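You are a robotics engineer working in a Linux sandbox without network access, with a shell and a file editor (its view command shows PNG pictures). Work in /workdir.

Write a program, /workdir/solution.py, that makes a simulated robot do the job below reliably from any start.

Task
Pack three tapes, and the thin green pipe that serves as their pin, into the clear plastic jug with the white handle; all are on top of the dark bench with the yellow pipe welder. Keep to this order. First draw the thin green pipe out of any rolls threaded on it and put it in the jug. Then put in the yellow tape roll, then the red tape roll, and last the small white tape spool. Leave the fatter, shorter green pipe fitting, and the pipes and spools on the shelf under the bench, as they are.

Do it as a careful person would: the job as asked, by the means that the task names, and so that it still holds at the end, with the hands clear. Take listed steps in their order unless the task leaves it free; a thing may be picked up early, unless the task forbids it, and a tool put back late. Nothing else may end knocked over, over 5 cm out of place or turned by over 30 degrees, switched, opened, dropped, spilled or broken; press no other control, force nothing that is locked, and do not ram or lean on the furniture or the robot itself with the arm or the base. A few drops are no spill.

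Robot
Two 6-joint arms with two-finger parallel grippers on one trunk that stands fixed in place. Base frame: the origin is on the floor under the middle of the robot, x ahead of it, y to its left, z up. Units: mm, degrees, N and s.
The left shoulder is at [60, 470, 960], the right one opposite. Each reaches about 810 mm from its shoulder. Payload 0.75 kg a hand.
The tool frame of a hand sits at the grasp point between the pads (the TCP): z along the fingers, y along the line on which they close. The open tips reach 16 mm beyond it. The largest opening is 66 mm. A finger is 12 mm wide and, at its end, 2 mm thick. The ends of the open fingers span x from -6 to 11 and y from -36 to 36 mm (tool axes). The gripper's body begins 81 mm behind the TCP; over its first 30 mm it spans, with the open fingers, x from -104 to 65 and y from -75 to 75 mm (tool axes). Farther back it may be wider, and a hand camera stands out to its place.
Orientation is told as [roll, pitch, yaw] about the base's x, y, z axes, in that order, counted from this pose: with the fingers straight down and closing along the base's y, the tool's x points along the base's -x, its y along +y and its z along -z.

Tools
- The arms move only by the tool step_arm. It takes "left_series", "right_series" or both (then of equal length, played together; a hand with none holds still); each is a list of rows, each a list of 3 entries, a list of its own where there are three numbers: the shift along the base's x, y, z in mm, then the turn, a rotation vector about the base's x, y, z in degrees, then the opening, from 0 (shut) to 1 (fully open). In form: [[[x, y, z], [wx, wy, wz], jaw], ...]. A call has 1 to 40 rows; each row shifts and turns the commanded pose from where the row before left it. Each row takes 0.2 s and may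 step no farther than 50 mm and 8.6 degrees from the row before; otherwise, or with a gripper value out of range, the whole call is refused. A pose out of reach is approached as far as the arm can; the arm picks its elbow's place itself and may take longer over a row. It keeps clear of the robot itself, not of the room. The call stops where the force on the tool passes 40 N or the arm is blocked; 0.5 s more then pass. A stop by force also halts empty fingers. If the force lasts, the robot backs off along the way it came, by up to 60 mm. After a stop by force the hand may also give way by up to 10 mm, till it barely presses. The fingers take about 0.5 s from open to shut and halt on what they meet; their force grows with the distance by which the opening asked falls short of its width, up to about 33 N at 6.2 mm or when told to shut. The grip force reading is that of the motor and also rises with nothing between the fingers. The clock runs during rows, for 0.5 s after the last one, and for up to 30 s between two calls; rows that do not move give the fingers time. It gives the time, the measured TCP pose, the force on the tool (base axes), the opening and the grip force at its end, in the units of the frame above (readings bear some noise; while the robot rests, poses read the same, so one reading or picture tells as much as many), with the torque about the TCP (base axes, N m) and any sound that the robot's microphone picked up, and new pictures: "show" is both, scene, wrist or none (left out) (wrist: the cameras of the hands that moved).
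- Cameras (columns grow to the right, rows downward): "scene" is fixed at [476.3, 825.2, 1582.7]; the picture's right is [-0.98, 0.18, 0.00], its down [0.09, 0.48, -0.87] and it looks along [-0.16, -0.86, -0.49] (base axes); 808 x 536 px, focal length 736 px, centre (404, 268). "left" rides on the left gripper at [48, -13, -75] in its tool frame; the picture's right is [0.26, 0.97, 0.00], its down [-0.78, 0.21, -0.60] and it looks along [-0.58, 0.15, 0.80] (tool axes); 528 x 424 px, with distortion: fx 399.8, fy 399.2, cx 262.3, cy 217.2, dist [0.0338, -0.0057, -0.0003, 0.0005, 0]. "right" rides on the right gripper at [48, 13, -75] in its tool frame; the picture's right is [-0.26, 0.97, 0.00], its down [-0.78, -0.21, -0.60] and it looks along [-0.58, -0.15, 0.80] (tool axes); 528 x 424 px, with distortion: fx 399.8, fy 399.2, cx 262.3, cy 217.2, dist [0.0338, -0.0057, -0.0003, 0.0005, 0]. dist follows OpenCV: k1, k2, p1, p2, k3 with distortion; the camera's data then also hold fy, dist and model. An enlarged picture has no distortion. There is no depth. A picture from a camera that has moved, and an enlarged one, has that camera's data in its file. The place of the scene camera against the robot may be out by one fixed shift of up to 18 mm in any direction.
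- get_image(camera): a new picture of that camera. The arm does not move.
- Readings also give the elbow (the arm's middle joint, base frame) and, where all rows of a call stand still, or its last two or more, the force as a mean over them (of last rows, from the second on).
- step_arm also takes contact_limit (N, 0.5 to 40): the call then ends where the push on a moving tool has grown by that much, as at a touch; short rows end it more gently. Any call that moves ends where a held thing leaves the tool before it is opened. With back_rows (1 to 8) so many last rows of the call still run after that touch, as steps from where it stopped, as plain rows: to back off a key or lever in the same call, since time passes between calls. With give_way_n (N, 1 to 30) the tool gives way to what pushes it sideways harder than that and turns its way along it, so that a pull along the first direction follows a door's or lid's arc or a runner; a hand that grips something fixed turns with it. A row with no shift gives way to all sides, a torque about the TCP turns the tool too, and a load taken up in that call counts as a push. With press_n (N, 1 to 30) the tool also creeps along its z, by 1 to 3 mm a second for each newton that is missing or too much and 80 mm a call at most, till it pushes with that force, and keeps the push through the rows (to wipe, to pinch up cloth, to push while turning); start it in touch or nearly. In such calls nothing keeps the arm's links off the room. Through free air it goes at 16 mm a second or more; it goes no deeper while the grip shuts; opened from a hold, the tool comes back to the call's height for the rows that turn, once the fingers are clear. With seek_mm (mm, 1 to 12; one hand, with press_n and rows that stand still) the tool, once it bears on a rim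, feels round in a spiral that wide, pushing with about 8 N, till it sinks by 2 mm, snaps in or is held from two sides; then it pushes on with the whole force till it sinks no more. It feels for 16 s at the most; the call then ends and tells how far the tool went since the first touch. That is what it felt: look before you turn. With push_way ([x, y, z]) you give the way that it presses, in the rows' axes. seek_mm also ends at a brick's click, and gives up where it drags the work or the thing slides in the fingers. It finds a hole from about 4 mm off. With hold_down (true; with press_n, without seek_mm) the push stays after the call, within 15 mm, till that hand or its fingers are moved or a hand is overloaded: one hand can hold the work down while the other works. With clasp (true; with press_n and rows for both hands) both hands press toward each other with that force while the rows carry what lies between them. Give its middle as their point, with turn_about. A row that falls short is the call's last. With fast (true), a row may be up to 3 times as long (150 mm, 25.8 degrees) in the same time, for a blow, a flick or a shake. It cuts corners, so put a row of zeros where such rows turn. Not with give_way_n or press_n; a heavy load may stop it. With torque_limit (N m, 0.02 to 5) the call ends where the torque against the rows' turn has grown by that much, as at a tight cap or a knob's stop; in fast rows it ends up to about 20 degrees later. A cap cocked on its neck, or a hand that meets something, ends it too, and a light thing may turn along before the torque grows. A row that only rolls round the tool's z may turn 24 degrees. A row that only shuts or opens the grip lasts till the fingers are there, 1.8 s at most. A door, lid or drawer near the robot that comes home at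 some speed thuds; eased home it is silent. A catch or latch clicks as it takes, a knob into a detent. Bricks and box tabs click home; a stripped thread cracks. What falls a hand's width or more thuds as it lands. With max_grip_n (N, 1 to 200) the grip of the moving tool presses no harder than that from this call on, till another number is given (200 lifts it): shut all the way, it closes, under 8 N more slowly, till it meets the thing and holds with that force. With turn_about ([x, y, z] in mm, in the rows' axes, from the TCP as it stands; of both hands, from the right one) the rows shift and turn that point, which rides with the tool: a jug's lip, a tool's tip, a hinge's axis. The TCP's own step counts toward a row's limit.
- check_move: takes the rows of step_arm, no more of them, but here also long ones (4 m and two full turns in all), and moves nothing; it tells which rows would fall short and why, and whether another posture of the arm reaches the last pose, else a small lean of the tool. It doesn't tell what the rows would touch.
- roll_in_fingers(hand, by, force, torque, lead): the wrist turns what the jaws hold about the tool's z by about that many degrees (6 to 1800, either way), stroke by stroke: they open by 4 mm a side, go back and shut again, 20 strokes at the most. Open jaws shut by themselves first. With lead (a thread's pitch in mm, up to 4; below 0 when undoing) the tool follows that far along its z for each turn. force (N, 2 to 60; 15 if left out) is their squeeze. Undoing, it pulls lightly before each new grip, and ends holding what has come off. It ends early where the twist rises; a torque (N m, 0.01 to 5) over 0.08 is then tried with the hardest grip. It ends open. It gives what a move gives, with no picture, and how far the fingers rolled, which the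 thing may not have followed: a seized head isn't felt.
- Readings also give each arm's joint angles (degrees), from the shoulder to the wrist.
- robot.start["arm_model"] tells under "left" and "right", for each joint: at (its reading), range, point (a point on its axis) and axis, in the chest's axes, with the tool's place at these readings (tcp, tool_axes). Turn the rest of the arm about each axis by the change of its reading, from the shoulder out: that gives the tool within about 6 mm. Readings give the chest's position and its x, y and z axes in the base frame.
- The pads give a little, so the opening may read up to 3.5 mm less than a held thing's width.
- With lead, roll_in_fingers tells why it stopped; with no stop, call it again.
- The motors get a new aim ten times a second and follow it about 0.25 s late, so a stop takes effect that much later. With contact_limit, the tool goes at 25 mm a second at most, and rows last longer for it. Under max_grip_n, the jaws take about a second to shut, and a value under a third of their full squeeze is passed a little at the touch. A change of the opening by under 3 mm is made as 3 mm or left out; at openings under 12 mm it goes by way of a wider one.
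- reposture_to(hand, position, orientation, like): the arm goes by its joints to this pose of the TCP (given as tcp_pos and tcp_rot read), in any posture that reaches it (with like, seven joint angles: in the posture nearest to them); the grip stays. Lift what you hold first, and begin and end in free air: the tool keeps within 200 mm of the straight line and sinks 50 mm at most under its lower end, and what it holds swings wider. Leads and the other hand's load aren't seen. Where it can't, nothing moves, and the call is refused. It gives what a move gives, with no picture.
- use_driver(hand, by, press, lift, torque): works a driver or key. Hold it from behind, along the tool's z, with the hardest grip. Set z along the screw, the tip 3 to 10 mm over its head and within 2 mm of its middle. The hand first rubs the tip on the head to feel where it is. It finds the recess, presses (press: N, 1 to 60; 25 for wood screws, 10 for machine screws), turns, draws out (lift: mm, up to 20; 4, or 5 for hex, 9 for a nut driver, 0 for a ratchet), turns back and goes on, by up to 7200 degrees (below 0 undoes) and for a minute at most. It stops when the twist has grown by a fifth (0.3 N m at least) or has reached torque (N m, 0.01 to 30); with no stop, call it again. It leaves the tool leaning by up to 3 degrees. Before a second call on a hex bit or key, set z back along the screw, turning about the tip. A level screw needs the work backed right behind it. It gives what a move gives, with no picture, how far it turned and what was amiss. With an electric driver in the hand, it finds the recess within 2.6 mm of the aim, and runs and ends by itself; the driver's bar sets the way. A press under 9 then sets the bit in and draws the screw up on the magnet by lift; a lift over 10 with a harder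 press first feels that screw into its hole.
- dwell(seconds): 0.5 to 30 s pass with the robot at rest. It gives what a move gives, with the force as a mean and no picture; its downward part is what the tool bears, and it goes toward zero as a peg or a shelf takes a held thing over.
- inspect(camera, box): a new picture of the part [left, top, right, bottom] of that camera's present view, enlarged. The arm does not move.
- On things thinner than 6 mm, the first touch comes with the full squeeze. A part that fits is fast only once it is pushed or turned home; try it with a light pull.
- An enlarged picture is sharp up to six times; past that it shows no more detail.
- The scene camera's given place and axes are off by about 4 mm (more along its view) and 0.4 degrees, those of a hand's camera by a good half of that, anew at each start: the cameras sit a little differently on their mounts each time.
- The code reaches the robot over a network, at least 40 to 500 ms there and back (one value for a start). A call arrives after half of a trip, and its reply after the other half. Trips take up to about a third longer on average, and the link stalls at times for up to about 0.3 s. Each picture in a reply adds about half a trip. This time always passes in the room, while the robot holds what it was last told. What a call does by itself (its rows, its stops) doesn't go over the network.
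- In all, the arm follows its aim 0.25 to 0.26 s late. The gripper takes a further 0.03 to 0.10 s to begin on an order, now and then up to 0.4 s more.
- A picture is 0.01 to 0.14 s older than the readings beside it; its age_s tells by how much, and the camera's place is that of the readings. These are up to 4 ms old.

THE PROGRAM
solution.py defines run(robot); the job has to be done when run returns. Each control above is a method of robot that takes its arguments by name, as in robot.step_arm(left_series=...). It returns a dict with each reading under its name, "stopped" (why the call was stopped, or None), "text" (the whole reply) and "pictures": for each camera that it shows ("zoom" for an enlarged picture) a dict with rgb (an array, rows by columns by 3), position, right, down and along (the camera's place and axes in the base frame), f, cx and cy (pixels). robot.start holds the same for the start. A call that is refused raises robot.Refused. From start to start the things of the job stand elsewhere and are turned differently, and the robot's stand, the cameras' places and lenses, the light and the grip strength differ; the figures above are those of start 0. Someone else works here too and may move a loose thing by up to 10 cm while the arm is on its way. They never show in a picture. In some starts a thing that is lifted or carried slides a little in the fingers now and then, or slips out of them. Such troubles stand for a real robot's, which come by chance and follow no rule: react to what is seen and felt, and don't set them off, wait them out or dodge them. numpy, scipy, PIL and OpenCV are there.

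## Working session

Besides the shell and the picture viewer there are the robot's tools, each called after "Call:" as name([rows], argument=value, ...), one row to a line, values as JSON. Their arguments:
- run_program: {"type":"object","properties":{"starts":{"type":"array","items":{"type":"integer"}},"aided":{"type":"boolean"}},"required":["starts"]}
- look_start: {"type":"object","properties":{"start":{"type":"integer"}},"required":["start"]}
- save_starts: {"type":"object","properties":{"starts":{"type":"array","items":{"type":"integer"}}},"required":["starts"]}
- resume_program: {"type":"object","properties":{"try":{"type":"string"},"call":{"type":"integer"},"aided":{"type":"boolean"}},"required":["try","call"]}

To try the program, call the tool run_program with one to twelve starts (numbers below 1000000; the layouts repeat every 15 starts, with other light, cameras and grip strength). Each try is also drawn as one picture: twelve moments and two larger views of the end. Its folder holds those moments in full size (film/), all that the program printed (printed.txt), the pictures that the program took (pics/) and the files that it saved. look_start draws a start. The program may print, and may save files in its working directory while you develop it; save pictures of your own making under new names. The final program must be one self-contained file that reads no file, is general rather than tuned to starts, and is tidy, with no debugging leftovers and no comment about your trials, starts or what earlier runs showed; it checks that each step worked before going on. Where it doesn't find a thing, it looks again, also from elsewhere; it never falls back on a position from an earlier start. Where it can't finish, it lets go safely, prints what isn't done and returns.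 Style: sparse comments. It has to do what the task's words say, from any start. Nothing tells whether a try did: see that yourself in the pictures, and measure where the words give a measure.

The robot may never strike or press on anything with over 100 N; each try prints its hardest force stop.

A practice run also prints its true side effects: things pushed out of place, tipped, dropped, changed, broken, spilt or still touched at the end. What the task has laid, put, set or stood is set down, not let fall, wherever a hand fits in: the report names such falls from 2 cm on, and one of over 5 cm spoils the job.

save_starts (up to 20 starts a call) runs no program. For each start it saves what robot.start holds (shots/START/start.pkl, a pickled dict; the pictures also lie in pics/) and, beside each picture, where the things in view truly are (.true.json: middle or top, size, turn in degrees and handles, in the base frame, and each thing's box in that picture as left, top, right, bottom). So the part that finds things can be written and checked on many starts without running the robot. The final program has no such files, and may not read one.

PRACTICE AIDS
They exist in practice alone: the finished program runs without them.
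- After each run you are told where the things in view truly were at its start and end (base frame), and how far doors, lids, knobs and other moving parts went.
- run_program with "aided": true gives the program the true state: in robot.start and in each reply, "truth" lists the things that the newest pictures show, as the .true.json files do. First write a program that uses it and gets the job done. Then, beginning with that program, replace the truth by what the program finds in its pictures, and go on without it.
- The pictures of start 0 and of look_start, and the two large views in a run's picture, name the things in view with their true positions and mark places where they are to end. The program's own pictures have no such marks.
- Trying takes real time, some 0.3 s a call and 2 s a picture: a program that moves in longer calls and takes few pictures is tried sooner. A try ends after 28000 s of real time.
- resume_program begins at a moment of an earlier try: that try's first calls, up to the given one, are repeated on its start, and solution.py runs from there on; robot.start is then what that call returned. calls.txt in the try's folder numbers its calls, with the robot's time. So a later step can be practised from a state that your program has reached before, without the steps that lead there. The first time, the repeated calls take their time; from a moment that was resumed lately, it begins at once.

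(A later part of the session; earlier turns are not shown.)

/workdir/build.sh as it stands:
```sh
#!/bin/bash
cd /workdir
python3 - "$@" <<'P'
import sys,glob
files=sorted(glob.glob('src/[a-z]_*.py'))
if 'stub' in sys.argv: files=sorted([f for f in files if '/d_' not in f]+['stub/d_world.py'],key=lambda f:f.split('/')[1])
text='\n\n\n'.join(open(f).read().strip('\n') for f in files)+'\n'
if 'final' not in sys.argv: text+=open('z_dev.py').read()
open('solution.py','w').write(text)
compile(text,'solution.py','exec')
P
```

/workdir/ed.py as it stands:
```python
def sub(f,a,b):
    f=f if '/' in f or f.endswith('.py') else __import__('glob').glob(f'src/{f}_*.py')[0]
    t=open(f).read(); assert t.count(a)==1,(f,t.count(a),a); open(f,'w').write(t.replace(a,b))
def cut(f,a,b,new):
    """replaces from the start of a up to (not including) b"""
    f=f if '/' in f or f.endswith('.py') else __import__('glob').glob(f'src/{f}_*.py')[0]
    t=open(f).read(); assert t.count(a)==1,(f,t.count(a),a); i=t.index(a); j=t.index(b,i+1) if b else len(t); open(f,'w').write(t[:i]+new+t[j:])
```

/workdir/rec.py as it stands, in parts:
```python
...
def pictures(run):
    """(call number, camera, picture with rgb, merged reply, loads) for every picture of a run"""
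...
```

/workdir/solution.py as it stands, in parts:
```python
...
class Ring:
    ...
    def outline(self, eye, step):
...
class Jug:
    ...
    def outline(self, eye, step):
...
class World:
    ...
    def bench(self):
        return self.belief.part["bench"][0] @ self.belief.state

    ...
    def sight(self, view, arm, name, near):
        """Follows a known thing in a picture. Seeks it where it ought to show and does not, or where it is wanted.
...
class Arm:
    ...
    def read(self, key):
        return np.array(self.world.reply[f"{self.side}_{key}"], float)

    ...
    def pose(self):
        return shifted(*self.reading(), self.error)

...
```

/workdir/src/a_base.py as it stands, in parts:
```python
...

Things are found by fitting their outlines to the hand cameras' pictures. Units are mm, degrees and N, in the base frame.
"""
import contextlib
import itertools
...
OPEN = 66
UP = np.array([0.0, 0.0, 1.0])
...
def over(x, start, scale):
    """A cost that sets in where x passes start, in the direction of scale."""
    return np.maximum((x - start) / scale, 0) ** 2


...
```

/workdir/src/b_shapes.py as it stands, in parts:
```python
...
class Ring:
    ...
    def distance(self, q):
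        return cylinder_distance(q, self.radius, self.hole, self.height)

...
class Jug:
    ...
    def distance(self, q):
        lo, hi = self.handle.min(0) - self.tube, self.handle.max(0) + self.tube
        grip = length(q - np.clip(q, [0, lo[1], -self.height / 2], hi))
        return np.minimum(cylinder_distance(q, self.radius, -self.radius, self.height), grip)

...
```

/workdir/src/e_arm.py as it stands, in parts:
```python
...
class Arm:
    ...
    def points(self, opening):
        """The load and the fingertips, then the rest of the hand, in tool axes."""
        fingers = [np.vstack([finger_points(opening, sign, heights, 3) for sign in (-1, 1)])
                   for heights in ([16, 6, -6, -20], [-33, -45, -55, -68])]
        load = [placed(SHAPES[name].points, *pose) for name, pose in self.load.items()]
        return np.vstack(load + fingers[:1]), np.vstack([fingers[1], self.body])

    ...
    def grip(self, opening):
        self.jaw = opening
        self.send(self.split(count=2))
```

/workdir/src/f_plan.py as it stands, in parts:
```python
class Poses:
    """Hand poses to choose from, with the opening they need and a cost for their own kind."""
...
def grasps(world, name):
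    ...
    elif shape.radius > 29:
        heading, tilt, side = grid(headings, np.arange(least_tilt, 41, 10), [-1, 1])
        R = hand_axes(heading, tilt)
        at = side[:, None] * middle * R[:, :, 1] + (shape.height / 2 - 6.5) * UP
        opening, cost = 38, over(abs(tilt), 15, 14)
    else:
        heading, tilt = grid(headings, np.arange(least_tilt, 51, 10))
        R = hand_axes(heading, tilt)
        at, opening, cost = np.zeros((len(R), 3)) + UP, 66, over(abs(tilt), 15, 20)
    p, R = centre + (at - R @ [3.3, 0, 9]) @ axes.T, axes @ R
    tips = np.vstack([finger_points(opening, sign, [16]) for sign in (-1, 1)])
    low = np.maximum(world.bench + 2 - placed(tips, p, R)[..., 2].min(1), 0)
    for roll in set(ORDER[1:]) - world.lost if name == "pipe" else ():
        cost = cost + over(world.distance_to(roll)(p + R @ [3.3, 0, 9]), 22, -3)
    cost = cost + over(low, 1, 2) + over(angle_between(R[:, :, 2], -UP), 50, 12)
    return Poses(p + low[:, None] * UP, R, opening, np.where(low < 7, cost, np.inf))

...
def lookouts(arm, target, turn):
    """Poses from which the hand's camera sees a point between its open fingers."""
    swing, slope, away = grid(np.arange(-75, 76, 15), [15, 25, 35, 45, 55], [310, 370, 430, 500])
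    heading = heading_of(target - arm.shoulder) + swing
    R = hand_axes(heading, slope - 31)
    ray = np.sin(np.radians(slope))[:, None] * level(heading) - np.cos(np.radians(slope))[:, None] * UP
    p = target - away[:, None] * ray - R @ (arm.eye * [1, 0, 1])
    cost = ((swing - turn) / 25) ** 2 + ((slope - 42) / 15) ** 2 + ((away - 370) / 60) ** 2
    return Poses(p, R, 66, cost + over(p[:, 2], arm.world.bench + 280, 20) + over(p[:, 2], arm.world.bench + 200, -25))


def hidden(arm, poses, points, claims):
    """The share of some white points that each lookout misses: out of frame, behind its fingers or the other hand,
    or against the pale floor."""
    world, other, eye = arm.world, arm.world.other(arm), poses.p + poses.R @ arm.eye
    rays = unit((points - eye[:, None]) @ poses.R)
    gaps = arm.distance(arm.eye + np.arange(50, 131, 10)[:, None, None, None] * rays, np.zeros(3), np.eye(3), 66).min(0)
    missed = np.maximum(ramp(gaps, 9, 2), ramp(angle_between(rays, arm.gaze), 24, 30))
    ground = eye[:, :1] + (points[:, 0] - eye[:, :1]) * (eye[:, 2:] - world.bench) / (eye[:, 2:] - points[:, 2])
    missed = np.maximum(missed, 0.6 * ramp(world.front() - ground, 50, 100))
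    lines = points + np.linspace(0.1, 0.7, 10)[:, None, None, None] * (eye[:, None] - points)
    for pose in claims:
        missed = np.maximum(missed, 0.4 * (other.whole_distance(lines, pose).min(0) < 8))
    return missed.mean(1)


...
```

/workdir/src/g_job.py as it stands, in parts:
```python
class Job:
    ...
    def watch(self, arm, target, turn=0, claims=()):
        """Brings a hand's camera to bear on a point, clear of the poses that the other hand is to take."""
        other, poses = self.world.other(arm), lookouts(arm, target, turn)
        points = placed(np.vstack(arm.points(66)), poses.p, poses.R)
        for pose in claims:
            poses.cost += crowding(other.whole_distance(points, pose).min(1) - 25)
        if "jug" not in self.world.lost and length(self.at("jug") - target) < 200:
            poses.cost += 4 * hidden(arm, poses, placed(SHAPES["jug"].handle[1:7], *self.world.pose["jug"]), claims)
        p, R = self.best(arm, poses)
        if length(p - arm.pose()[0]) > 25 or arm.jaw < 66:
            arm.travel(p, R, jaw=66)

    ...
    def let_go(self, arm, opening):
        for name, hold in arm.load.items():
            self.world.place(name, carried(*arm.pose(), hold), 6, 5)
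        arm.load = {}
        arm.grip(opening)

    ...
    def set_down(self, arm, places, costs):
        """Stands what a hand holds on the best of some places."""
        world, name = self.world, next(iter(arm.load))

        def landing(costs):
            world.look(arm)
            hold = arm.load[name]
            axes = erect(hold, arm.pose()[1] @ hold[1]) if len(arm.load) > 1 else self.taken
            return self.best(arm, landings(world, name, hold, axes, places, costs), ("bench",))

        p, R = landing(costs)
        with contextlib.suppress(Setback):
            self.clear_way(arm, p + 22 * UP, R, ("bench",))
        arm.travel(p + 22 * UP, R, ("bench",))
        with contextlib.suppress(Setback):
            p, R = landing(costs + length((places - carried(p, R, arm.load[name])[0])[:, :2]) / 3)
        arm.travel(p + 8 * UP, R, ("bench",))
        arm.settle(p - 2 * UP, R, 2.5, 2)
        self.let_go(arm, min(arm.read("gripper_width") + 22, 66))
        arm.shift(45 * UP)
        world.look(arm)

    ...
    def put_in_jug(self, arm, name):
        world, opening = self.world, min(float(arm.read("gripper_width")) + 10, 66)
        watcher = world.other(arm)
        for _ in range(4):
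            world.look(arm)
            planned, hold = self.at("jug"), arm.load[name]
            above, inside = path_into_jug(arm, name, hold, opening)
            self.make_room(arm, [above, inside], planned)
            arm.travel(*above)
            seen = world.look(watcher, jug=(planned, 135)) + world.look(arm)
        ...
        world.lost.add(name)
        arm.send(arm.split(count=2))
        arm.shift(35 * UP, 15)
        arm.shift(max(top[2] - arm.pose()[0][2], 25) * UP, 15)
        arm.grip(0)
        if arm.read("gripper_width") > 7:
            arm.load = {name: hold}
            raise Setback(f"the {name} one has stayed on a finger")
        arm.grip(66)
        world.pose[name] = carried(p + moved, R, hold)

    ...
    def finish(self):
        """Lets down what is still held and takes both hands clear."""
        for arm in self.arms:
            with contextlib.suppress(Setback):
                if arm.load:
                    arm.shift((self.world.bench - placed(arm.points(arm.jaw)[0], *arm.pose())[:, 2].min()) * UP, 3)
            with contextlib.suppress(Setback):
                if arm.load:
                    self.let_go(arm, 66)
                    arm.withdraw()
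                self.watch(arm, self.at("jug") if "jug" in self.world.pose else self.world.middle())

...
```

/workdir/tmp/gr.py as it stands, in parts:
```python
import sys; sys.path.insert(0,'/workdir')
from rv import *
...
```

```bash
cd /workdir && python3 - <<'P'
import sys; sys.path.insert(0,'/workdir')
from ed import *
sub('a','''Things are found by fitting their outlines to the hand cameras' pictures. Units are mm, degrees and N, in the base frame.
''','''Things are found by fitting their outlines to the hand cameras' pictures.
Units are mm, degrees and N, in the base frame.
''')
sub('f','np.zeros((len(R), 3)) + UP, 66, over','np.zeros((len(R), 3)) + UP, OPEN, over')
sub('f','''    return Poses(p, R, 66, cost + over(p[:, 2], arm.world.bench + 280, 20) + over(p[:, 2], arm.world.bench + 200, -25))''',
'''    height = p[:, 2] - arm.world.bench
    return Poses(p, R, OPEN, cost + over(height, 280, 20) + over(height, 200, -25))''')
sub('f','''    gaps = arm.distance(arm.eye + np.arange(50, 131, 10)[:, None, None, None] * rays, np.zeros(3), np.eye(3), 66).min(0)
''','''    sights = arm.eye + np.arange(50, 131, 10)[:, None, None, None] * rays
    gaps = arm.distance(sights, np.zeros(3), np.eye(3), OPEN).min(0)
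''')
sub('g','arm.points(66)','arm.points(OPEN)')
sub('g','arm.jaw < 66','arm.jaw < OPEN')
sub('g','jaw=66','jaw=OPEN')
sub('g','+ 22, 66))','+ 22, OPEN))')
sub('g','+ 10, 66)','+ 10, OPEN)')
sub('g','arm.grip(66)','arm.grip(OPEN)')
sub('g','self.let_go(arm, 66)','self.let_go(arm, OPEN)')
P
grep -n '\b66\b' src/*.py; awk 'length>120 {print FILENAME": "FNR}' src/*.py; grep -n '"""' src/*.py | cut -c1-170
```

```text
src/a_base.py:15:OPEN = 66
src/b_shapes.py:132:HAND = np.array([[[-22, -75, -96], [22, 75, -73]], [[20, -1, -100], [66, 27, -70]], [[-115, -22, -134], [-20, 22, -92]],
src/e_arm.py:90:        cost = over(elbow, 52, -20) + over(elbow, 35, -4) + over(lean, 66, 8)
src/f_plan.py:60:    heading, tilt = grid(np.arange(0, 360, 7.5), [58, 66, 74])
src/f_plan.py:63:    return Poses(top - R @ [9, 0, 14.5], R, 46, over(tilt, 66, -14))
src/a_base.py:1:"""Packs the pipe and the three tapes into the jug.
src/a_base.py:5:"""
src/a_base.py:21:    """A step did not work; the job looks again and retries."""
src/a_base.py:25:    """The robot has ended a move early."""
src/a_base.py:29:    """The job cannot go on."""
src/a_base.py:81:    """Whether one of the hands could get to a place on the bench."""
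src/a_base.py:87:    """A cost that sets in where x passes start, in the direction of scale."""
src/a_base.py:96:    """Tool axes with the fingers leaning from straight down toward a heading."""
src/a_base.py:109:    """A pose in the axes of a hand at p and R."""
src/b_shapes.py:30:    """Outline points, their outward normals across the view, their lengths, and which are of clear plastic."""
src/b_shapes.py:42:    """A roll, spool or pipe: a hollow cylinder about its own z."""
src/b_shapes.py:57:        """Ways to stand, the likeliest first: axes, and the heights over the bench of what it may stand on."""
src/b_shapes.py:78:    """A clear, slightly conical beaker with a white handle toward its own x."""
src/b_shapes.py:98:        """How far over its foot a point can be let down, this far from the axis."""
src/c_view.py:2:    """One picture with its colour maps."""
src/c_view.py:40:        """Whether points are seen against the bench rather than against the room."""
src/c_view.py:44:        """Masks a finger. Its place in the picture is known only roughly, so its darkness marks the edge."""
src/c_view.py:68:        """The outline at one pose, and which of its points no other thing hides."""
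src/c_view.py:80:        """The least share of the coloured outline that shows, over shifts across the line of sight."""
src/c_view.py:93:        """How well each of many rough poses matches the picture."""
src/c_view.py:101:        """How much a spot of a shape's colour and size stands out at each point."""
src/c_view.py:112:        """The best rough poses over places on the bench, each apart from the others."""
src/c_view.py:128:        """The best match among shifts across the line of sight."""
src/c_view.py:140:        """Edge strength along the normals of a shape's outline."""
src/c_view.py:159:        """Refines a pose on the picture's edges; sway is the doubt about its tilt in degrees."""
src/c_view.py:191:    """A fitted pose. Match and shown are shares of the coloured outline, and of the clear one."""
src/d_world.py:2:    """A Kalman filter over the things' poses, the bench's height and the arms' errors. An arm's error is made of
src/d_world.py:3:    the offsets of its joints, a part that drifts with its posture, and the error of its camera's mount."""
src/d_world.py:40:    """What the robot knows of the bench, and the looking that keeps it up to date."""
src/d_world.py:56:        """The things that are neither held nor packed."""
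src/d_world.py:79:        """How the hand's error, or with mount that of its camera, follows from the filter's state."""
src/d_world.py:94:        """What has left a hand is to be sought on the bench below it."""
src/d_world.py:107:        """Behind the things the bench is taken to be full of tools. The fitting sits on a stand."""
src/d_world.py:119:        """The point on the bench around which things are sought."""
src/d_world.py:123:        """How near to the robot the bench is known to reach."""
src/d_world.py:127:        """Places along the bench, no nearer to its edge than the stack or the jug was found."""
src/d_world.py:145:        """What may hide parts of a thing from a hand's camera. Whatever a roll lies on hides the pipe as well."""
src/d_world.py:165:        """A sighting where the thing is thought to be, or None, and whether the picture shows that it is not there.
src/d_world.py:166:        A middling match shows neither."""
src/d_world.py:180:        """The pipe, if it is seen to run through a roll."""
src/d_world.py:192:        """The most convincing sighting of a thing on the bench around a point, or in the jug there."""
src/d_world.py:214:        """The handle alone hardly tells how the jug is turned, so other turns about it are tried."""
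src/d_world.py:221:        """Many bright strips look like the spool's side, and the two green things look like each other."""
src/d_world.py:237:        """A thing that seems to stand flat on the bench, or on rolls, is taken to do so exactly."""
src/d_world.py:254:        """The rolls that the pipe runs through, from the top one down."""
src/d_world.py:269:        """What lay under a thing or ran through it is in doubt with it."""
src/d_world.py:273:        """A roll that lies high is taken to hide those that come later and have not been seen."""
src/d_world.py:281:        """Follows a known thing in a picture. Seeks it where it ought to show and does not, or where it is wanted.
src/d_world.py:282:        A doubtful find counts only once it has been followed from another viewpoint."""
src/d_world.py:317:        """The things seen in a new picture. Wanted ones come with a point and a radius to search."""
src/d_world.py:337:        """Looks, with the other hand if that is aloft, whether something has been moved."""
src/d_world.py:356:        """Where the scene camera seems to see a thing."""
src/e_arm.py:6:    """Geometry and motion of one arm. Poses are true ones, as far as the pictures have told them."""
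src/e_arm.py:35:        """The joint angles that will be read when the hand truly is at poses."""
src/e_arm.py:42:        """Waist, shoulder, elbow, forearm roll, wrist bend and hand roll for poses."""
src/e_arm.py:53:        """The elbow, the wrist, and the pose that would be read at joint angles."""
src/e_arm.py:61:        """The shift and turn of the tool for a degree of each joint."""
src/e_arm.py:66:        """The load and the fingertips, then the rest of the hand, in tool axes."""
src/e_arm.py:73:        """From points to this hand at a pose."""
src/e_arm.py:87:        """Grows toward the ends of the joints and toward a straight elbow or wrist."""
src/e_arm.py:96:        """The least gap at each pose. Fingertips and load may brush what is named in brush."""
src/e_arm.py:110:        """The cost of each pose; infinite where it is out of reach or too close to something."""
src/e_arm.py:119:        """Leans the hand outward where the wrist would be too far from the shoulder."""
src/e_arm.py:126:        """Joint angles along a straight line of the TCP."""
src/e_arm.py:134:        """An even move of the joints, or one arched by the shoulder, with its gaps and a cost that grows with length,
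src/e_arm.py:135:        closeness and carrying off the bench."""
src/e_arm.py:145:        """The best of the ways that leave the start, cross and come in to the goal."""
src/e_arm.py:170:        """Rows from the present joint angles through others, with a lead where a joint turns round."""
src/e_arm.py:188:        """Adds a force on what the hand touches, and takes back its sideways force and its drift from an anchor."""
src/e_arm.py:201:        """Takes back the force that bear has built up, as far as the hand has not followed it."""
src/e_arm.py:222:        """The joints are soft and stick, so what is left over is commanded again."""
src/e_arm.py:230:        """Goes in long calls through free air, and in short ones that correct each other close to things.
src/e_arm.py:231:        Below the jug's rim it looks between them whether all still stands where it did."""
src/e_arm.py:254:        """Leaves whatever the hand is among, by the freest way up or back, and the jug straight up."""
src/f_plan.py:2:    """Hand poses to choose from, with the opening they need and a cost for their own kind."""
src/f_plan.py:11:        """The costs if the thing stood elsewhere and the other arm were out of the way."""
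src/f_plan.py:17:    """Axes for a ring whose z points up rather than down and whose x runs downhill."""
src/f_plan.py:24:    """The pipe is taken near an end, a roll by its wall, the spool across, and a tape on edge by its faces."""
src/f_plan.py:58:    """The open fingertips lie on the top roll, one on either side of the pipe."""
src/f_plan.py:67:    """The cost of each fork pose together with each grasp of the pipe, for each shift of the stack."""
src/f_plan.py:89:    """Hand poses that stand a held thing on the bench at one of some places, with its axes as given but for a turn."""
src/f_plan.py:97:    """Axes that stand the pipe on the end away from the hand."""
src/f_plan.py:103:    """The pose that lets a held thing farthest down into the jug, and its cost. The pipe goes in aslant, so that
src/f_plan.py:104:    it does not stay standing and catch a roll."""
src/f_plan.py:136:    """Poses from which the hand's camera sees a point between its open fingers."""
src/f_plan.py:148:    """The share of some white points that each lookout misses: out of frame, behind its fingers or the other hand,
src/f_plan.py:149:    or against the pale floor."""
src/f_plan.py:164:    """The pose over the jug's rim and the one at which a held thing is let go."""
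src/g_job.py:11:        """The index of the cheapest pose; after setbacks the choice is varied."""
src/g_job.py:21:        """A pose at a thing, and the step back from it to where the hand's camera sees the thing ahead."""
src/g_job.py:31:        """Brings a hand's camera to bear on a point, clear of the poses that the other hand is to take."""
src/g_job.py:47:        """The other hand, if it is idle, gets out of the way that this one would best take."""
src/g_job.py:55:        """Where to look for a thing, and how far to swing the view round."""
src/g_job.py:74:        """Whether a thing is found for sure at one of some places."""
src/g_job.py:92:        """Brings the hand to one of the poses at a thing, in a straight line and by the hand's own camera."""
src/g_job.py:131:        """The arm that is to pull the pipe, and the cost of the work where the stack stands."""
src/g_job.py:136:        """Places where both hands can work on the stack at less than some cost, with their costs."""
src/g_job.py:146:        """Stands what a hand holds on the best of some places."""
src/g_job.py:168:        """Carries the pipe with its rolls to another place on the bench and stands it up there."""
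src/g_job.py:195:        """One hand holds the rolls down while the other pulls."""
src/g_job.py:238:        """The pull grows in steps until the pipe comes free; the holder presses harder only if the rolls rise.
src/g_job.py:239:        Friction in the joints can pass for force, so after a stop the forces are built up anew."""
src/g_job.py:307:        """A thing that was let go in the jug counts as packed unless it is seen outside, and again on a closer look."""
src/g_job.py:323:        """Ends with the thing in a hand, and returns that arm."""
src/g_job.py:347:        """Places on the bench away from other things, which cost the more the farther they lie from a point."""
src/g_job.py:357:        """Eases off, puts down what cannot be taken on to the jug, and takes the hands away from the things."""
src/g_job.py:370:        """Lets down what is still held and takes both hands clear."""
```

```bash
cd /workdir && cp -r src old/src_pre_prune && python3 - <<'P'
import re,glob
drop = ['Whether one of the hands could get to a place on the bench.','A pose in the axes of a hand at p and R.',
'The outline at one pose, and which of its points no other thing hides.','How well each of many rough poses matches the picture.',
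'The best rough poses over places on the bench, each apart from the others.','The best match among shifts across the line of sight.',
"Edge strength along the normals of a shape's outline.",'The things that are neither held nor packed.','The point on the bench around which things are sought.',
'What has left a hand is to be sought on the bench below it.','The most convincing sighting of a thing on the bench around a point, or in the jug there.',
'Where the scene camera seems to see a thing.','From points to this hand at a pose.','Joint angles along a straight line of the TCP.',
'The best of the ways that leave the start, cross and come in to the goal.','The shift and turn of the tool for a degree of each joint.',
'Axes that stand the pipe on the end away from the hand.',"Poses from which the hand's camera sees a point between its open fingers.",
"The pose over the jug's rim and the one at which a held thing is let go.",'Whether a thing is found for sure at one of some places.',
'Stands what a hand holds on the best of some places.','Places on the bench away from other things, which cost the more the farther they lie from a point.',
'Lets down what is still held and takes both hands clear.','Ends with the thing in a hand, and returns that arm.',
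'Hand poses to choose from, with the opening they need and a cost for their own kind.','One picture with its colour maps.',
"How much a spot of a shape's colour and size stands out at each point.",'The cost of each pose; infinite where it is out of reach or too close to something.',
'Places where both hands can work on the stack at less than some cost, with their costs.', "The other hand, if it is idle, gets out of the way that this one would best take.",
"The index of the cheapest pose; after setbacks the choice is varied.", "The rolls that the pipe runs through, from the top one down."]
drop.remove("The rolls that the pipe runs through, from the top one down.")
n=0
for f in glob.glob('src/*.py'):
    t=open(f).read()
    for d in drop:
        t,k=re.subn(r'^    """'+re.escape(d)+r'"""\n\n(?=    def)','',t,flags=re.M); n+=k
        t,k=re.subn(r'^ +"""'+re.escape(d)+r'"""\n','',t,flags=re.M); n+=k
    open(f,'w').write(t)
print(n,len(drop))
P
./build.sh && python3 -m pyflakes solution.py 2>&1 | head; wc -l solution.py; grep -n -A2 '^class Poses\|^class View' solution.py
```

```text
31 31
python3.13: No module named pyflakes
1725 solution.py
256:class View:
257-    def __init__(self, picture):
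258-        rgb = picture["rgb"].astype(np.float32)
--
1069:class Poses:
1070-    def __init__(self, p, R, opening, cost):
1071-        self.p, self.R, self.opening, self.cost = p, R, opening, cost
```

Call:
run_program(starts=[300,301,302,303,304,305,306,307,308,309,310,311])

```text
start 300: the program ran to its end; ended at 204 s after 168 calls; force stops 0; side effects: none; picture: runs/027_start300/film.png
truly, at the start (base frame, mm): short water pipe middle [439.0, -190.0, 915.0], turned -90.0 degrees; plastic jug middle [447.0, 54.0, 935.0], turned -93.0 degrees; insulating tape middle [440.0, -190.0, 904.0], turned 90.0 degrees; insulating tape middle [440.0, -190.0, 885.0], turned 90.0 degrees; thread tape middle [438.0, -190.0, 868.0], turned 90.0 degrees; pipe socket fitting middle [488.0, -350.0, 908.0], turned -90.0 degrees; plumbing rag middle [412.0, -548.0, 869.0], its own corners [[411.0, -498.0, 861.0], [408.0, -504.0, 862.0], [387.0, -514.0, 861.0], [376.0, -507.0, 861.0]], 28% lying open
truly, at the end (base frame, mm): short water pipe middle [484.0, 70.0, 919.0], turned -75.0 degrees; plastic jug middle [445.0, 54.0, 935.0], turned -92.0 degrees; insulating tape middle [444.0, 87.0, 873.0], turned -58.0 degrees; insulating tape middle [429.0, 71.0, 892.0], turned 18.0 degrees; thread tape middle [432.0, 108.0, 927.0], turned 42.0 degrees; pipe welder switch middle [550.0, 25.0, 903.0], turned to -0.0 degrees (shut 0.0, open 50.0); pipe welder middle [608.0, -100.0, 906.0], turned -90.0 degrees; pipe socket fitting middle [488.0, -350.0, 908.0], turned -90.0 degrees
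truly, parts that move: pipe welder switch turns from 0 (shut) to 50 (open) degrees: -0 at the start, -0 to -0 on the way, -0 at the end; hose seals drawer slides from 0 (shut) to 179 (open) mm: 0 at the start, 0 to 0 on the way, 0 at the end

start 301: the program ran to its end; ended at 199 s after 159 calls; force stops 0; side effects: none; picture: runs/027_start301/film.png
truly, at the start (base frame, mm): short water pipe middle [388.0, -140.0, 915.0], turned -90.0 degrees; plastic jug middle [382.0, 140.0, 935.0], turned 48.0 degrees; insulating tape middle [390.0, -140.0, 904.0], turned 90.0 degrees; insulating tape middle [390.0, -140.0, 885.0], turned 90.0 degrees; thread tape middle [388.0, -140.0, 868.0], turned 90.0 degrees; pipe socket fitting middle [438.0, -300.0, 908.0], turned -90.0 degrees; plumbing rag middle [362.0, -499.0, 869.0], its own corners [[361.0, -448.0, 861.0], [358.0, -454.0, 862.0], [337.0, -464.0, 861.0], [325.0, -457.0, 861.0]], 28% lying open
truly, at the end (base frame, mm): short water pipe middle [368.0, 125.0, 903.0], turned -149.0 degrees; plastic jug middle [381.0, 141.0, 935.0], turned 47.0 degrees; insulating tape middle [349.0, 133.0, 912.0], turned 86.0 degrees; insulating tape middle [376.0, 145.0, 936.0], turned 114.0 degrees; thread tape middle [372.0, 93.0, 890.0], turned -173.0 degrees; pipe welder switch middle [500.0, 75.0, 903.0], turned to -0.0 degrees (shut 0.0, open 50.0); pipe welder middle [558.0, -50.0, 906.0], turned -90.0 degrees; pipe socket fitting middle [438.0, -300.0, 908.0], turned -90.0 degrees
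truly, parts that move: pipe welder switch turns from 0 (shut) to 50 (open) degrees: -0 at the start, -0 to -0 on the way, -0 at the end

start 302: the program ran to its end; ended at 211 s after 152 calls; force stops 0; side effects: none; picture: runs/027_start302/film.png
truly, at the start (base frame, mm): short water pipe middle [438.0, -140.0, 915.0], turned -90.0 degrees; plastic jug middle [437.0, 53.0, 935.0], turned 156.0 degrees; insulating tape middle [440.0, -140.0, 904.0], turned 90.0 degrees; insulating tape middle [440.0, -140.0, 885.0], turned 90.0 degrees; thread tape middle [438.0, -140.0, 868.0], turned 90.0 degrees; pipe socket fitting middle [488.0, -300.0, 908.0], turned -90.0 degrees
truly, at the end (base frame, mm): short water pipe middle [445.0, 51.0, 907.0], turned -113.0 degrees; plastic jug middle [437.0, 54.0, 935.0], turned 156.0 degrees; insulating tape middle [452.0, 29.0, 873.0], turned 99.0 degrees; insulating tape middle [478.0, 53.0, 930.0], turned 92.0 degrees; thread tape middle [452.0, 70.0, 938.0], turned 117.0 degrees; pipe welder switch middle [550.0, 75.0, 903.0], turned to -0.0 degrees (shut 0.0, open 50.0); pipe welder middle [608.0, -50.0, 906.0], turned -90.0 degrees
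truly, parts that move: pipe welder switch turns from 0 (shut) to 50 (open) degrees: -0 at the start, -0 to -0 on the way, -0 at the end

start 303: the program ran to its end; ended at 210 s after 155 calls; force stops 0; side effects: none; picture: runs/027_start303/film.png
truly, at the start (base frame, mm): short water pipe middle [438.0, -140.0, 915.0], turned -90.0 degrees; plastic jug middle [407.0, 80.0, 935.0], turned 82.0 degrees; insulating tape middle [440.0, -140.0, 904.0], turned 90.0 degrees; insulating tape middle [440.0, -140.0, 885.0], turned 90.0 degrees; thread tape middle [438.0, -140.0, 868.0], turned 90.0 degrees; pipe socket fitting middle [488.0, -300.0, 908.0], turned -90.0 degrees; plumbing rag middle [412.0, -499.0, 869.0], its own corners [[411.0, -448.0, 861.0], [408.0, -454.0, 862.0], [387.0, -464.0, 861.0], [375.0, -457.0, 861.0]], 28% lying open
truly, at the end (base frame, mm): short water pipe middle [405.0, 61.0, 903.0], turned 170.0 degrees; plastic jug middle [407.0, 82.0, 935.0], turned 83.0 degrees; insulating tape middle [411.0, 92.0, 931.0], turned 116.0 degrees; insulating tape middle [391.0, 77.0, 936.0], turned 141.0 degrees; thread tape middle [431.0, 61.0, 939.0], turned 60.0 degrees; pipe socket fitting middle [488.0, -300.0, 908.0], turned -90.0 degrees; pipe welder switch middle [550.0, 75.0, 903.0], turned to -0.0 degrees (shut 0.0, open 50.0); pipe welder middle [608.0, -50.0, 906.0], turned -90.0 degrees
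truly, parts that move: pipe welder switch turns from 0 (shut) to 50 (open) degrees: -0 at the start, -0 to -0 on the way, -0 at the end; hose seals drawer slides from 0 (shut) to 179 (open) mm: 0 at the start, 0 to 0 on the way, 0 at the end; tile wedges drawer slides from 0 (shut) to 179 (open) mm: 0 at the start, 0 to 0 on the way, 0 at the end

start 304: the program ran to its end; ended at 234 s after 192 calls; force stops 0; side effects: none; picture: runs/027_start304/film.png
truly, at the start (base frame, mm): short water pipe middle [438.0, -190.0, 915.0], turned -90.0 degrees; plastic jug middle [437.0, -55.0, 935.0], turned 94.0 degrees; insulating tape middle [440.0, -190.0, 904.0], turned 90.0 degrees; insulating tape middle [440.0, -190.0, 885.0], turned 90.0 degrees; thread tape middle [438.0, -190.0, 868.0], turned 90.0 degrees; pipe socket fitting middle [488.0, -350.0, 908.0], turned -90.0 degrees
truly, at the end (base frame, mm): short water pipe middle [434.0, -72.0, 904.0], turned -6.0 degrees; plastic jug middle [439.0, -56.0, 935.0], turned 95.0 degrees; insulating tape middle [458.0, -71.0, 894.0], turned 56.0 degrees; insulating tape middle [460.0, -69.0, 929.0], turned 58.0 degrees; thread tape middle [455.0, -97.0, 949.0], turned 101.0 degrees; pipe socket fitting middle [488.0, -350.0, 908.0], turned -90.0 degrees; pipe welder switch middle [550.0, 25.0, 903.0], turned to -0.0 degrees (shut 0.0, open 50.0); pipe welder middle [608.0, -100.0, 906.0], turned -90.0 degrees; plumbing rag middle [412.0, -549.0, 869.0], its own corners [[411.0, -498.0, 861.0], [408.0, -504.0, 862.0], [387.0, -514.0, 861.0], [375.0, -507.0, 861.0]], 28% lying open
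truly, parts that move: pipe welder switch turns from 0 (shut) to 50 (open) degrees: -0 at the start, -0 to -0 on the way, -0 at the end; hose seals drawer slides from 0 (shut) to 179 (open) mm: 0 at the start, 0 to 0 on the way, 0 at the end

start 305: the program ran to its end; ended at 236 s after 178 calls; force stops 0; side effects: none; picture: runs/027_start305/film.png
truly, at the start (base frame, mm): short water pipe middle [488.0, -140.0, 915.0], turned -90.0 degrees; plastic jug middle [461.0, 33.0, 935.0], turned 8.0 degrees; insulating tape middle [490.0, -140.0, 904.0], turned 90.0 degrees; insulating tape middle [490.0, -140.0, 885.0], turned 90.0 degrees; thread tape middle [488.0, -140.0, 868.0], turned 90.0 degrees; pipe socket fitting middle [538.0, -300.0, 908.0], turned -90.0 degrees
truly, at the end (base frame, mm): short water pipe middle [459.0, -4.0, 919.0], turned -163.0 degrees; plastic jug middle [462.0, 33.0, 935.0], turned 7.0 degrees; insulating tape middle [455.0, 37.0, 873.0], turned 100.0 degrees; insulating tape middle [459.0, 43.0, 907.0], turned 121.0 degrees; thread tape middle [422.0, 17.0, 889.0], turned 117.0 degrees; pipe socket fitting middle [538.0, -300.0, 908.0], turned -90.0 degrees; pipe welder switch middle [600.0, 75.0, 903.0], turned to -0.0 degrees (shut 0.0, open 50.0); pipe welder middle [658.0, -50.0, 906.0], turned -90.0 degrees
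truly, parts that move: pipe welder switch turns from 0 (shut) to 50 (open) degrees: -0 at the start, -0 to -0 on the way, -0 at the end

start 306: the program ran to its end; ended at 203 s after 169 calls; force stops 0; side effects: none; picture: runs/027_start306/film.png
truly, at the start (base frame, mm): short water pipe middle [338.0, -140.0, 915.0], turned -90.0 degrees; plastic jug middle [335.0, 30.0, 935.0], turned 144.0 degrees; insulating tape middle [340.0, -140.0, 904.0], turned 90.0 degrees; insulating tape middle [340.0, -140.0, 885.0], turned 90.0 degrees; thread tape middle [338.0, -140.0, 868.0], turned 90.0 degrees; pipe socket fitting middle [388.0, -300.0, 908.0], turned -90.0 degrees; tile wedges drawer middle [633.0, -300.0, 1400.0], slid to 0.0 (shut 0.0, open 179.0); hose seals drawer middle [633.0, -100.0, 1400.0], slid to 0.0 (shut 0.0, open 179.0); pipe welder middle [508.0, -50.0, 906.0], turned -90.0 degrees; plumbing rag middle [312.0, -499.0, 869.0], its own corners [[311.0, -448.0, 861.0], [308.0, -454.0, 862.0], [287.0, -464.0, 861.0], [275.0, -457.0, 861.0]], 28% lying open; pipe welder switch middle [450.0, 75.0, 903.0], turned to -0.0 degrees (shut 0.0, open 50.0)
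truly, at the end (base frame, mm): short water pipe middle [352.0, 19.0, 903.0], turned -114.0 degrees; plastic jug middle [336.0, 29.0, 935.0], turned 144.0 degrees; insulating tape middle [364.0, 44.0, 894.0], turned 156.0 degrees; insulating tape middle [338.0, -7.0, 894.0], turned 151.0 degrees; thread tape middle [377.0, 11.0, 918.0], turned 124.0 degrees; pipe socket fitting middle [388.0, -300.0, 908.0], turned -90.0 degrees; pipe welder switch middle [450.0, 75.0, 903.0], turned to -0.0 degrees (shut 0.0, open 50.0); pipe welder middle [508.0, -50.0, 906.0], turned -90.0 degrees; hose seals drawer middle [633.0, -100.0, 1400.0], slid to 0.0 (shut 0.0, open 179.0); tile wedges drawer middle [633.0, -300.0, 1400.0], slid to 0.0 (shut 0.0, open 179.0)
truly, parts that move: tile wedges drawer slides from 0 (shut) to 179 (open) mm: 0 at the start, 0 to 0 on the way, 0 at the end; hose seals drawer slides from 0 (shut) to 179 (open) mm: 0 at the start, 0 to 0 on the way, 0 at the end; pipe welder switch turns from 0 (shut) to 50 (open) degrees: -0 at the start, -0 to -0 on the way, -0 at the end; test pump lever turns from 0 (shut) to 26 (open) degrees: -0 at the start, -0 to -0 on the way, -0 at the end

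start 307: the program ran to its end; ended at 237 s after 189 calls; force stops 3, the hardest at 40 N; side effects: none; picture: runs/027_start307/film.png
truly, at the start (base frame, mm): short water pipe middle [489.0, -140.0, 915.0], turned -90.0 degrees; plastic jug middle [483.0, 160.0, 935.0], turned 66.0 degrees; insulating tape middle [490.0, -140.0, 904.0], turned 90.0 degrees; insulating tape middle [490.0, -140.0, 885.0], turned 90.0 degrees; thread tape middle [488.0, -140.0, 868.0], turned 90.0 degrees; pipe socket fitting middle [538.0, -300.0, 908.0], turned -90.0 degrees
truly, at the end (base frame, mm): short water pipe middle [474.0, 136.0, 905.0], turned 112.0 degrees; plastic jug middle [483.0, 160.0, 935.0], turned 66.0 degrees; insulating tape middle [459.0, 150.0, 873.0], turned 21.0 degrees; insulating tape middle [489.0, 168.0, 913.0], turned 152.0 degrees; thread tape middle [500.0, 141.0, 931.0], turned 125.0 degrees; pipe welder switch middle [600.0, 75.0, 903.0], turned to -0.0 degrees (shut 0.0, open 50.0); pipe socket fitting middle [538.0, -300.0, 908.0], turned -90.0 degrees; pipe welder middle [658.0, -50.0, 906.0], turned -90.0 degrees
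truly, parts that move: pipe welder switch turns from 0 (shut) to 50 (open) degrees: -0 at the start, -0 to -0 on the way, -0 at the end; hose seals drawer slides from 0 (shut) to 179 (open) mm: 0 at the start, 0 to 0 on the way, 0 at the end

start 308: the program ran to its end; ended at 343 s after 198 calls; force stops 0; side effects: none; picture: runs/027_start308/film.png
truly, at the start (base frame, mm): short water pipe middle [388.0, -140.0, 915.0], turned -90.0 degrees; plastic jug middle [370.0, 59.0, 935.0], turned 95.0 degrees; insulating tape middle [390.0, -140.0, 904.0], turned 90.0 degrees; insulating tape middle [390.0, -140.0, 885.0], turned 90.0 degrees; thread tape middle [388.0, -140.0, 868.0], turned 90.0 degrees; pipe socket fitting middle [438.0, -300.0, 908.0], turned -90.0 degrees; plumbing rag middle [362.0, -499.0, 869.0], its own corners [[361.0, -448.0, 861.0], [358.0, -454.0, 862.0], [337.0, -464.0, 861.0], [325.0, -457.0, 861.0]], 28% lying open; tile wedges drawer middle [683.0, -300.0, 1400.0], slid to 0.0 (shut 0.0, open 179.0)
truly, at the end (base frame, mm): short water pipe middle [364.0, -12.0, 903.0], turned -133.0 degrees; plastic jug middle [362.0, 9.0, 935.0], turned 95.0 degrees; insulating tape middle [344.0, -31.0, 895.0], turned 122.0 degrees; insulating tape middle [384.0, -1.0, 894.0], turned 139.0 degrees; thread tape middle [346.0, 14.0, 914.0], turned 56.0 degrees; pipe socket fitting middle [438.0, -300.0, 908.0], turned -90.0 degrees; pipe welder switch middle [500.0, 75.0, 903.0], turned to -0.0 degrees (shut 0.0, open 50.0); pipe welder middle [558.0, -50.0, 906.0], turned -90.0 degrees; plumbing rag middle [362.0, -499.0, 869.0], its own corners [[361.0, -448.0, 861.0], [358.0, -454.0, 862.0], [337.0,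 -464.0, 861.0], [325.0, -457.0, 861.0]], 28% lying open
truly, parts that move: tile wedges drawer slides from 0 (shut) to 179 (open) mm: 0 at the start, 0 to 0 on the way, 0 at the end; pipe welder switch turns from 0 (shut) to 50 (open) degrees: -0 at the start, -0 to -0 on the way, -0 at the end; test pump lever turns from 0 (shut) to 26 (open) degrees: -0 at the start, -0 to -0 on the way, -0 at the end; hose seals drawer slides from 0 (shut) to 179 (open) mm: 0 at the start, 0 to 0 on the way, 0 at the end; hot clips drawer slides from 0 (shut) to 179 (open) mm: 0 at the start, 0 to 0 on the way, 0 at the end

start 309: the program ran to its end; ended at 217 s after 173 calls; force stops 0; side effects: none; picture: runs/027_start309/film.png
truly, at the start (base frame, mm): short water pipe middle [389.0, -140.0, 915.0], turned -90.0 degrees; plastic jug middle [377.0, 113.0, 935.0], turned 56.0 degrees; insulating tape middle [390.0, -140.0, 904.0], turned 90.0 degrees; insulating tape middle [390.0, -140.0, 885.0], turned 90.0 degrees; thread tape middle [388.0, -140.0, 868.0], turned 90.0 degrees; pipe socket fitting middle [438.0, -300.0, 908.0], turned -90.0 degrees; pipe welder middle [558.0, -50.0, 906.0], turned -90.0 degrees; plumbing rag middle [362.0, -498.0, 869.0], its own corners [[361.0, -448.0, 861.0], [358.0, -454.0, 862.0], [337.0, -464.0, 861.0], [326.0, -457.0, 861.0]], 28% lying open
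truly, at the end (base frame, mm): short water pipe middle [378.0, 6.0, 903.0], turned -89.0 degrees; plastic jug middle [392.0, 21.0, 935.0], turned 51.0 degrees; insulating tape middle [407.0, 15.0, 895.0], turned 109.0 degrees; insulating tape middle [355.0, -15.0, 895.0], turned 130.0 degrees; thread tape middle [400.0, 14.0, 932.0], turned 102.0 degrees; pipe socket fitting middle [438.0, -300.0, 908.0], turned -90.0 degrees; pipe welder switch middle [500.0, 75.0, 903.0], turned to -0.0 degrees (shut 0.0, open 50.0); pipe welder middle [558.0, -50.0, 906.0], turned -90.0 degrees; plumbing rag middle [362.0, -498.0, 869.0], its own corners [[361.0, -448.0, 861.0], [358.0, -454.0, 862.0], [337.0, -464.0, 861.0], [326.0, -457.0, 861.0]], 28% lying open
truly, parts that move: pipe welder switch turns from 0 (shut) to 50 (open) degrees: -0 at the start, -0 to -0 on the way, -0 at the end; hose seals drawer slides from 0 (shut) to 179 (open) mm: 0 at the start, 0 to 0 on the way, 0 at the end; tile wedges drawer slides from 0 (shut) to 179 (open) mm: 0 at the start, 0 to 0 on the way, 0 at the end

start 310: the program ran to its end; ended at 249 s after 171 calls; force stops 0; side effects: none; picture: runs/027_start310/film.png
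truly, at the start (base frame, mm): short water pipe middle [338.0, -140.0, 915.0], turned -90.0 degrees; plastic jug middle [319.0, 196.0, 935.0], turned 94.0 degrees; insulating tape middle [340.0, -140.0, 904.0], turned 90.0 degrees; insulating tape middle [340.0, -140.0, 885.0], turned 90.0 degrees; thread tape middle [338.0, -140.0, 868.0], turned 90.0 degrees; pipe socket fitting middle [388.0, -300.0, 908.0], turned -90.0 degrees; hose seals drawer middle [633.0, -100.0, 1400.0], slid to 0.0 (shut 0.0, open 179.0); pipe welder middle [508.0, -50.0, 906.0], turned -90.0 degrees; pipe welder switch middle [450.0, 75.0, 903.0], turned to -0.0 degrees (shut 0.0, open 50.0)
truly, at the end (base frame, mm): short water pipe middle [326.0, 184.0, 906.0], turned -2.0 degrees; plastic jug middle [319.0, 196.0, 935.0], turned 94.0 degrees; insulating tape middle [303.0, 170.0, 873.0], turned 69.0 degrees; insulating tape middle [343.0, 174.0, 916.0], turned 56.0 degrees; thread tape middle [304.0, 171.0, 904.0], turned 17.0 degrees; pipe welder switch middle [450.0, 75.0, 903.0], turned to -0.0 degrees (shut 0.0, open 50.0); pipe welder middle [508.0, -50.0, 906.0], turned -90.0 degrees; pipe socket fitting middle [388.0, -300.0, 908.0], turned -90.0 degrees
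truly, parts that move: hose seals drawer slides from 0 (shut) to 179 (open) mm: 0 at the start, 0 to 0 on the way, 0 at the end; pipe welder switch turns from 0 (shut) to 50 (open) degrees: -0 at the start, -0 to -0 on the way, -0 at the end; test pump lever turns from 0 (shut) to 26 (open) degrees: -0 at the start, -0 to -0 on the way, -0 at the end

start 311: the program ran to its end; ended at 254 s after 162 calls; force stops 0; side effects: none; picture: runs/027_start311/film.png
truly, at the start (base frame, mm): short water pipe middle [388.0, -190.0, 915.0], turned -90.0 degrees; plastic jug middle [405.0, 96.0, 935.0], turned -77.0 degrees; insulating tape middle [390.0, -190.0, 904.0], turned 90.0 degrees; insulating tape middle [390.0, -190.0, 885.0], turned 90.0 degrees; thread tape middle [388.0, -190.0, 868.0], turned 90.0 degrees; pipe socket fitting middle [438.0, -350.0, 908.0], turned -90.0 degrees; pipe welder middle [558.0, -100.0, 906.0], turned -90.0 degrees; pipe welder switch middle [500.0, 25.0, 903.0], turned to -0.0 degrees (shut 0.0, open 50.0)
truly, at the end (base frame, mm): short water pipe middle [432.0, 100.0, 919.0], turned -28.0 degrees; plastic jug middle [404.0, 98.0, 935.0], turned -77.0 degrees; insulating tape middle [403.0, 133.0, 873.0], turned 73.0 degrees; insulating tape middle [376.0, 99.0, 894.0], turned 128.0 degrees; thread tape middle [403.0, 132.0, 905.0], turned -148.0 degrees; pipe welder switch middle [500.0, 25.0, 903.0], turned to -0.0 degrees (shut 0.0, open 50.0); pipe welder middle [558.0, -100.0, 906.0], turned -90.0 degrees; pipe socket fitting middle [438.0, -350.0, 908.0], turned -90.0 degrees
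truly, parts that move: pipe welder switch turns from 0 (shut) to 50 (open) degrees: -0 at the start, -0 to -0 on the way, -0 at the end
```

```bash
cd /workdir && for d in runs/027_*; do echo "$d: $(cat $d/printed.txt | head -3)"; done; python3 sm.py 027; ls runs/027_start300; cat sm.py
```

```text
runs/027_start300: 
runs/027_start301: 
runs/027_start302: 
runs/027_start303: 
runs/027_start304: 
runs/027_start305: 
runs/027_start306: 
runs/027_start307: 
runs/027_start308: 
runs/027_start309: 
runs/027_start310: 
runs/027_start311: 
start300 find yellow@0 find jug@3 pull6 p+ R y+ R r+ R w+ cpu 27 calls 168
start301 find yellow@0 find jug@3 pull0 p+ R y+ R r+ R w? cpu 27 calls 159
start302 find yellow@0 find jug@3 pull5 p+ R y+ R r+ R w+ cpu 26 calls 152
start303 find yellow@0 find jug@3 pull9 p+ R y+ R r+ R w+ cpu 23 calls 155
start304 find yellow@0 find jug@3 move_stack@7 pull5 p+ L y+ L r+ L w+ cpu 30 calls 192
start305 find yellow@0 find jug@3 move_stack@7 pull6 p+ R y+ R r+ R w+ cpu 31 calls 178
start306 find yellow@0 find jug@3 pull6 p+ R y+ R r+ R 
    [130] approach the white one is not where it was seen find jug@132 find white@133 R w+ cpu 29 calls 169
start307 find yellow@0 find jug@3 pull10 p+ R 
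    [96] put_in_jug the yellow one has stayed on a finger 
    [111] put_in_jug stopped in row 2 (right hand): the force on the tool passed its limit at 40 N (the readings are from after t find jug@111 find yellow@112 R 
    [145] settle stopped in row 3 (right hand): the force on the tool passed its limit at 40 N (the readings are from after the s find jug@145 find red@146 R w+ cpu 30 calls 189
start308 find yellow@0 find jug@4 
    [12] check the jug one has been moved find jug@12 find yellow@17 find pipe@19 
    [24] check the jug one has been moved find jug@24 find yellow@26 find pipe@28 move_stack@29 pull7 p+ R y+ R r+ R w+ cpu 40 calls 198
start309 find yellow@0 find jug@3 
    [10] check the jug one has been moved find jug@10 find yellow@14 find pipe@16 pull7 p+ R y+ find red@110 R r+ R w+ cpu 28 calls 173
start310 find yellow@0 find jug@3 pull7 p+ R y+ R r+ L find jug@152 w+ cpu 33 calls 171
start311 find yellow@0 find jug@3 pull0 p+ R y+ R r+ R w+ cpu 24 calls 162
calls.pkl
calls.txt
film
film.png
log.txt
looks.pkl
pics
printed.txt
solution.py
# one summary per run: setbacks, moved things, pull, end state, jug match
import sys,glob,re,pickle,numpy as np
for f in sorted(glob.glob(f'runs/{sys.argv[1]}*/log.txt')):
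    L=open(f).read().split('\n'); n=0; out=[]; last=''; pulls=0; inpull=False
    for l in L:
        m=re.match(r'\s+(\d+) ',l)
        if m: n=int(m[1])
        if l.startswith('SETBACK') and not last.startswith('SETBACK'): out.append(f'\n    [{n}] '+l[11:130])
        if l.startswith('FAULT '): out.append(f'\n  !![{n}] '+l)
        if l.startswith('Traceback'): out.append('\n    CRASH '+' '.join(L[-5:-2])[-300:])
        if l.startswith(('find','move_stack')): out.append(f"{l[:l.index('[')-1] if '[' in l else l}@{n}")
        if l.startswith('pull'): inpull=True; pulls=0
        if inpull and l.startswith('bear') and '-0. -0.' not in l: pulls+=1
        if inpull and l.startswith(('settle','SETBACK')): inpull=False; out.append(f'pull{pulls}')
        if l.startswith(' => packer'): out.append(l.split()[-1][0].upper())
        if l.startswith('confirm'): conf=l.split()[-1][0]; ok=False
        if l.startswith('     saw') and 'conf' in dir() and re.search(rf' {conf}\d',l.split('lost')[0]): ok=True
        if l.startswith(' => confirm'): out.append(conf+('+' if ok else '?')+('' if 'True' in l else 'OUT'))
        last=l
    print(f.split('/')[1][4:],' '.join(out),L[-2])
```

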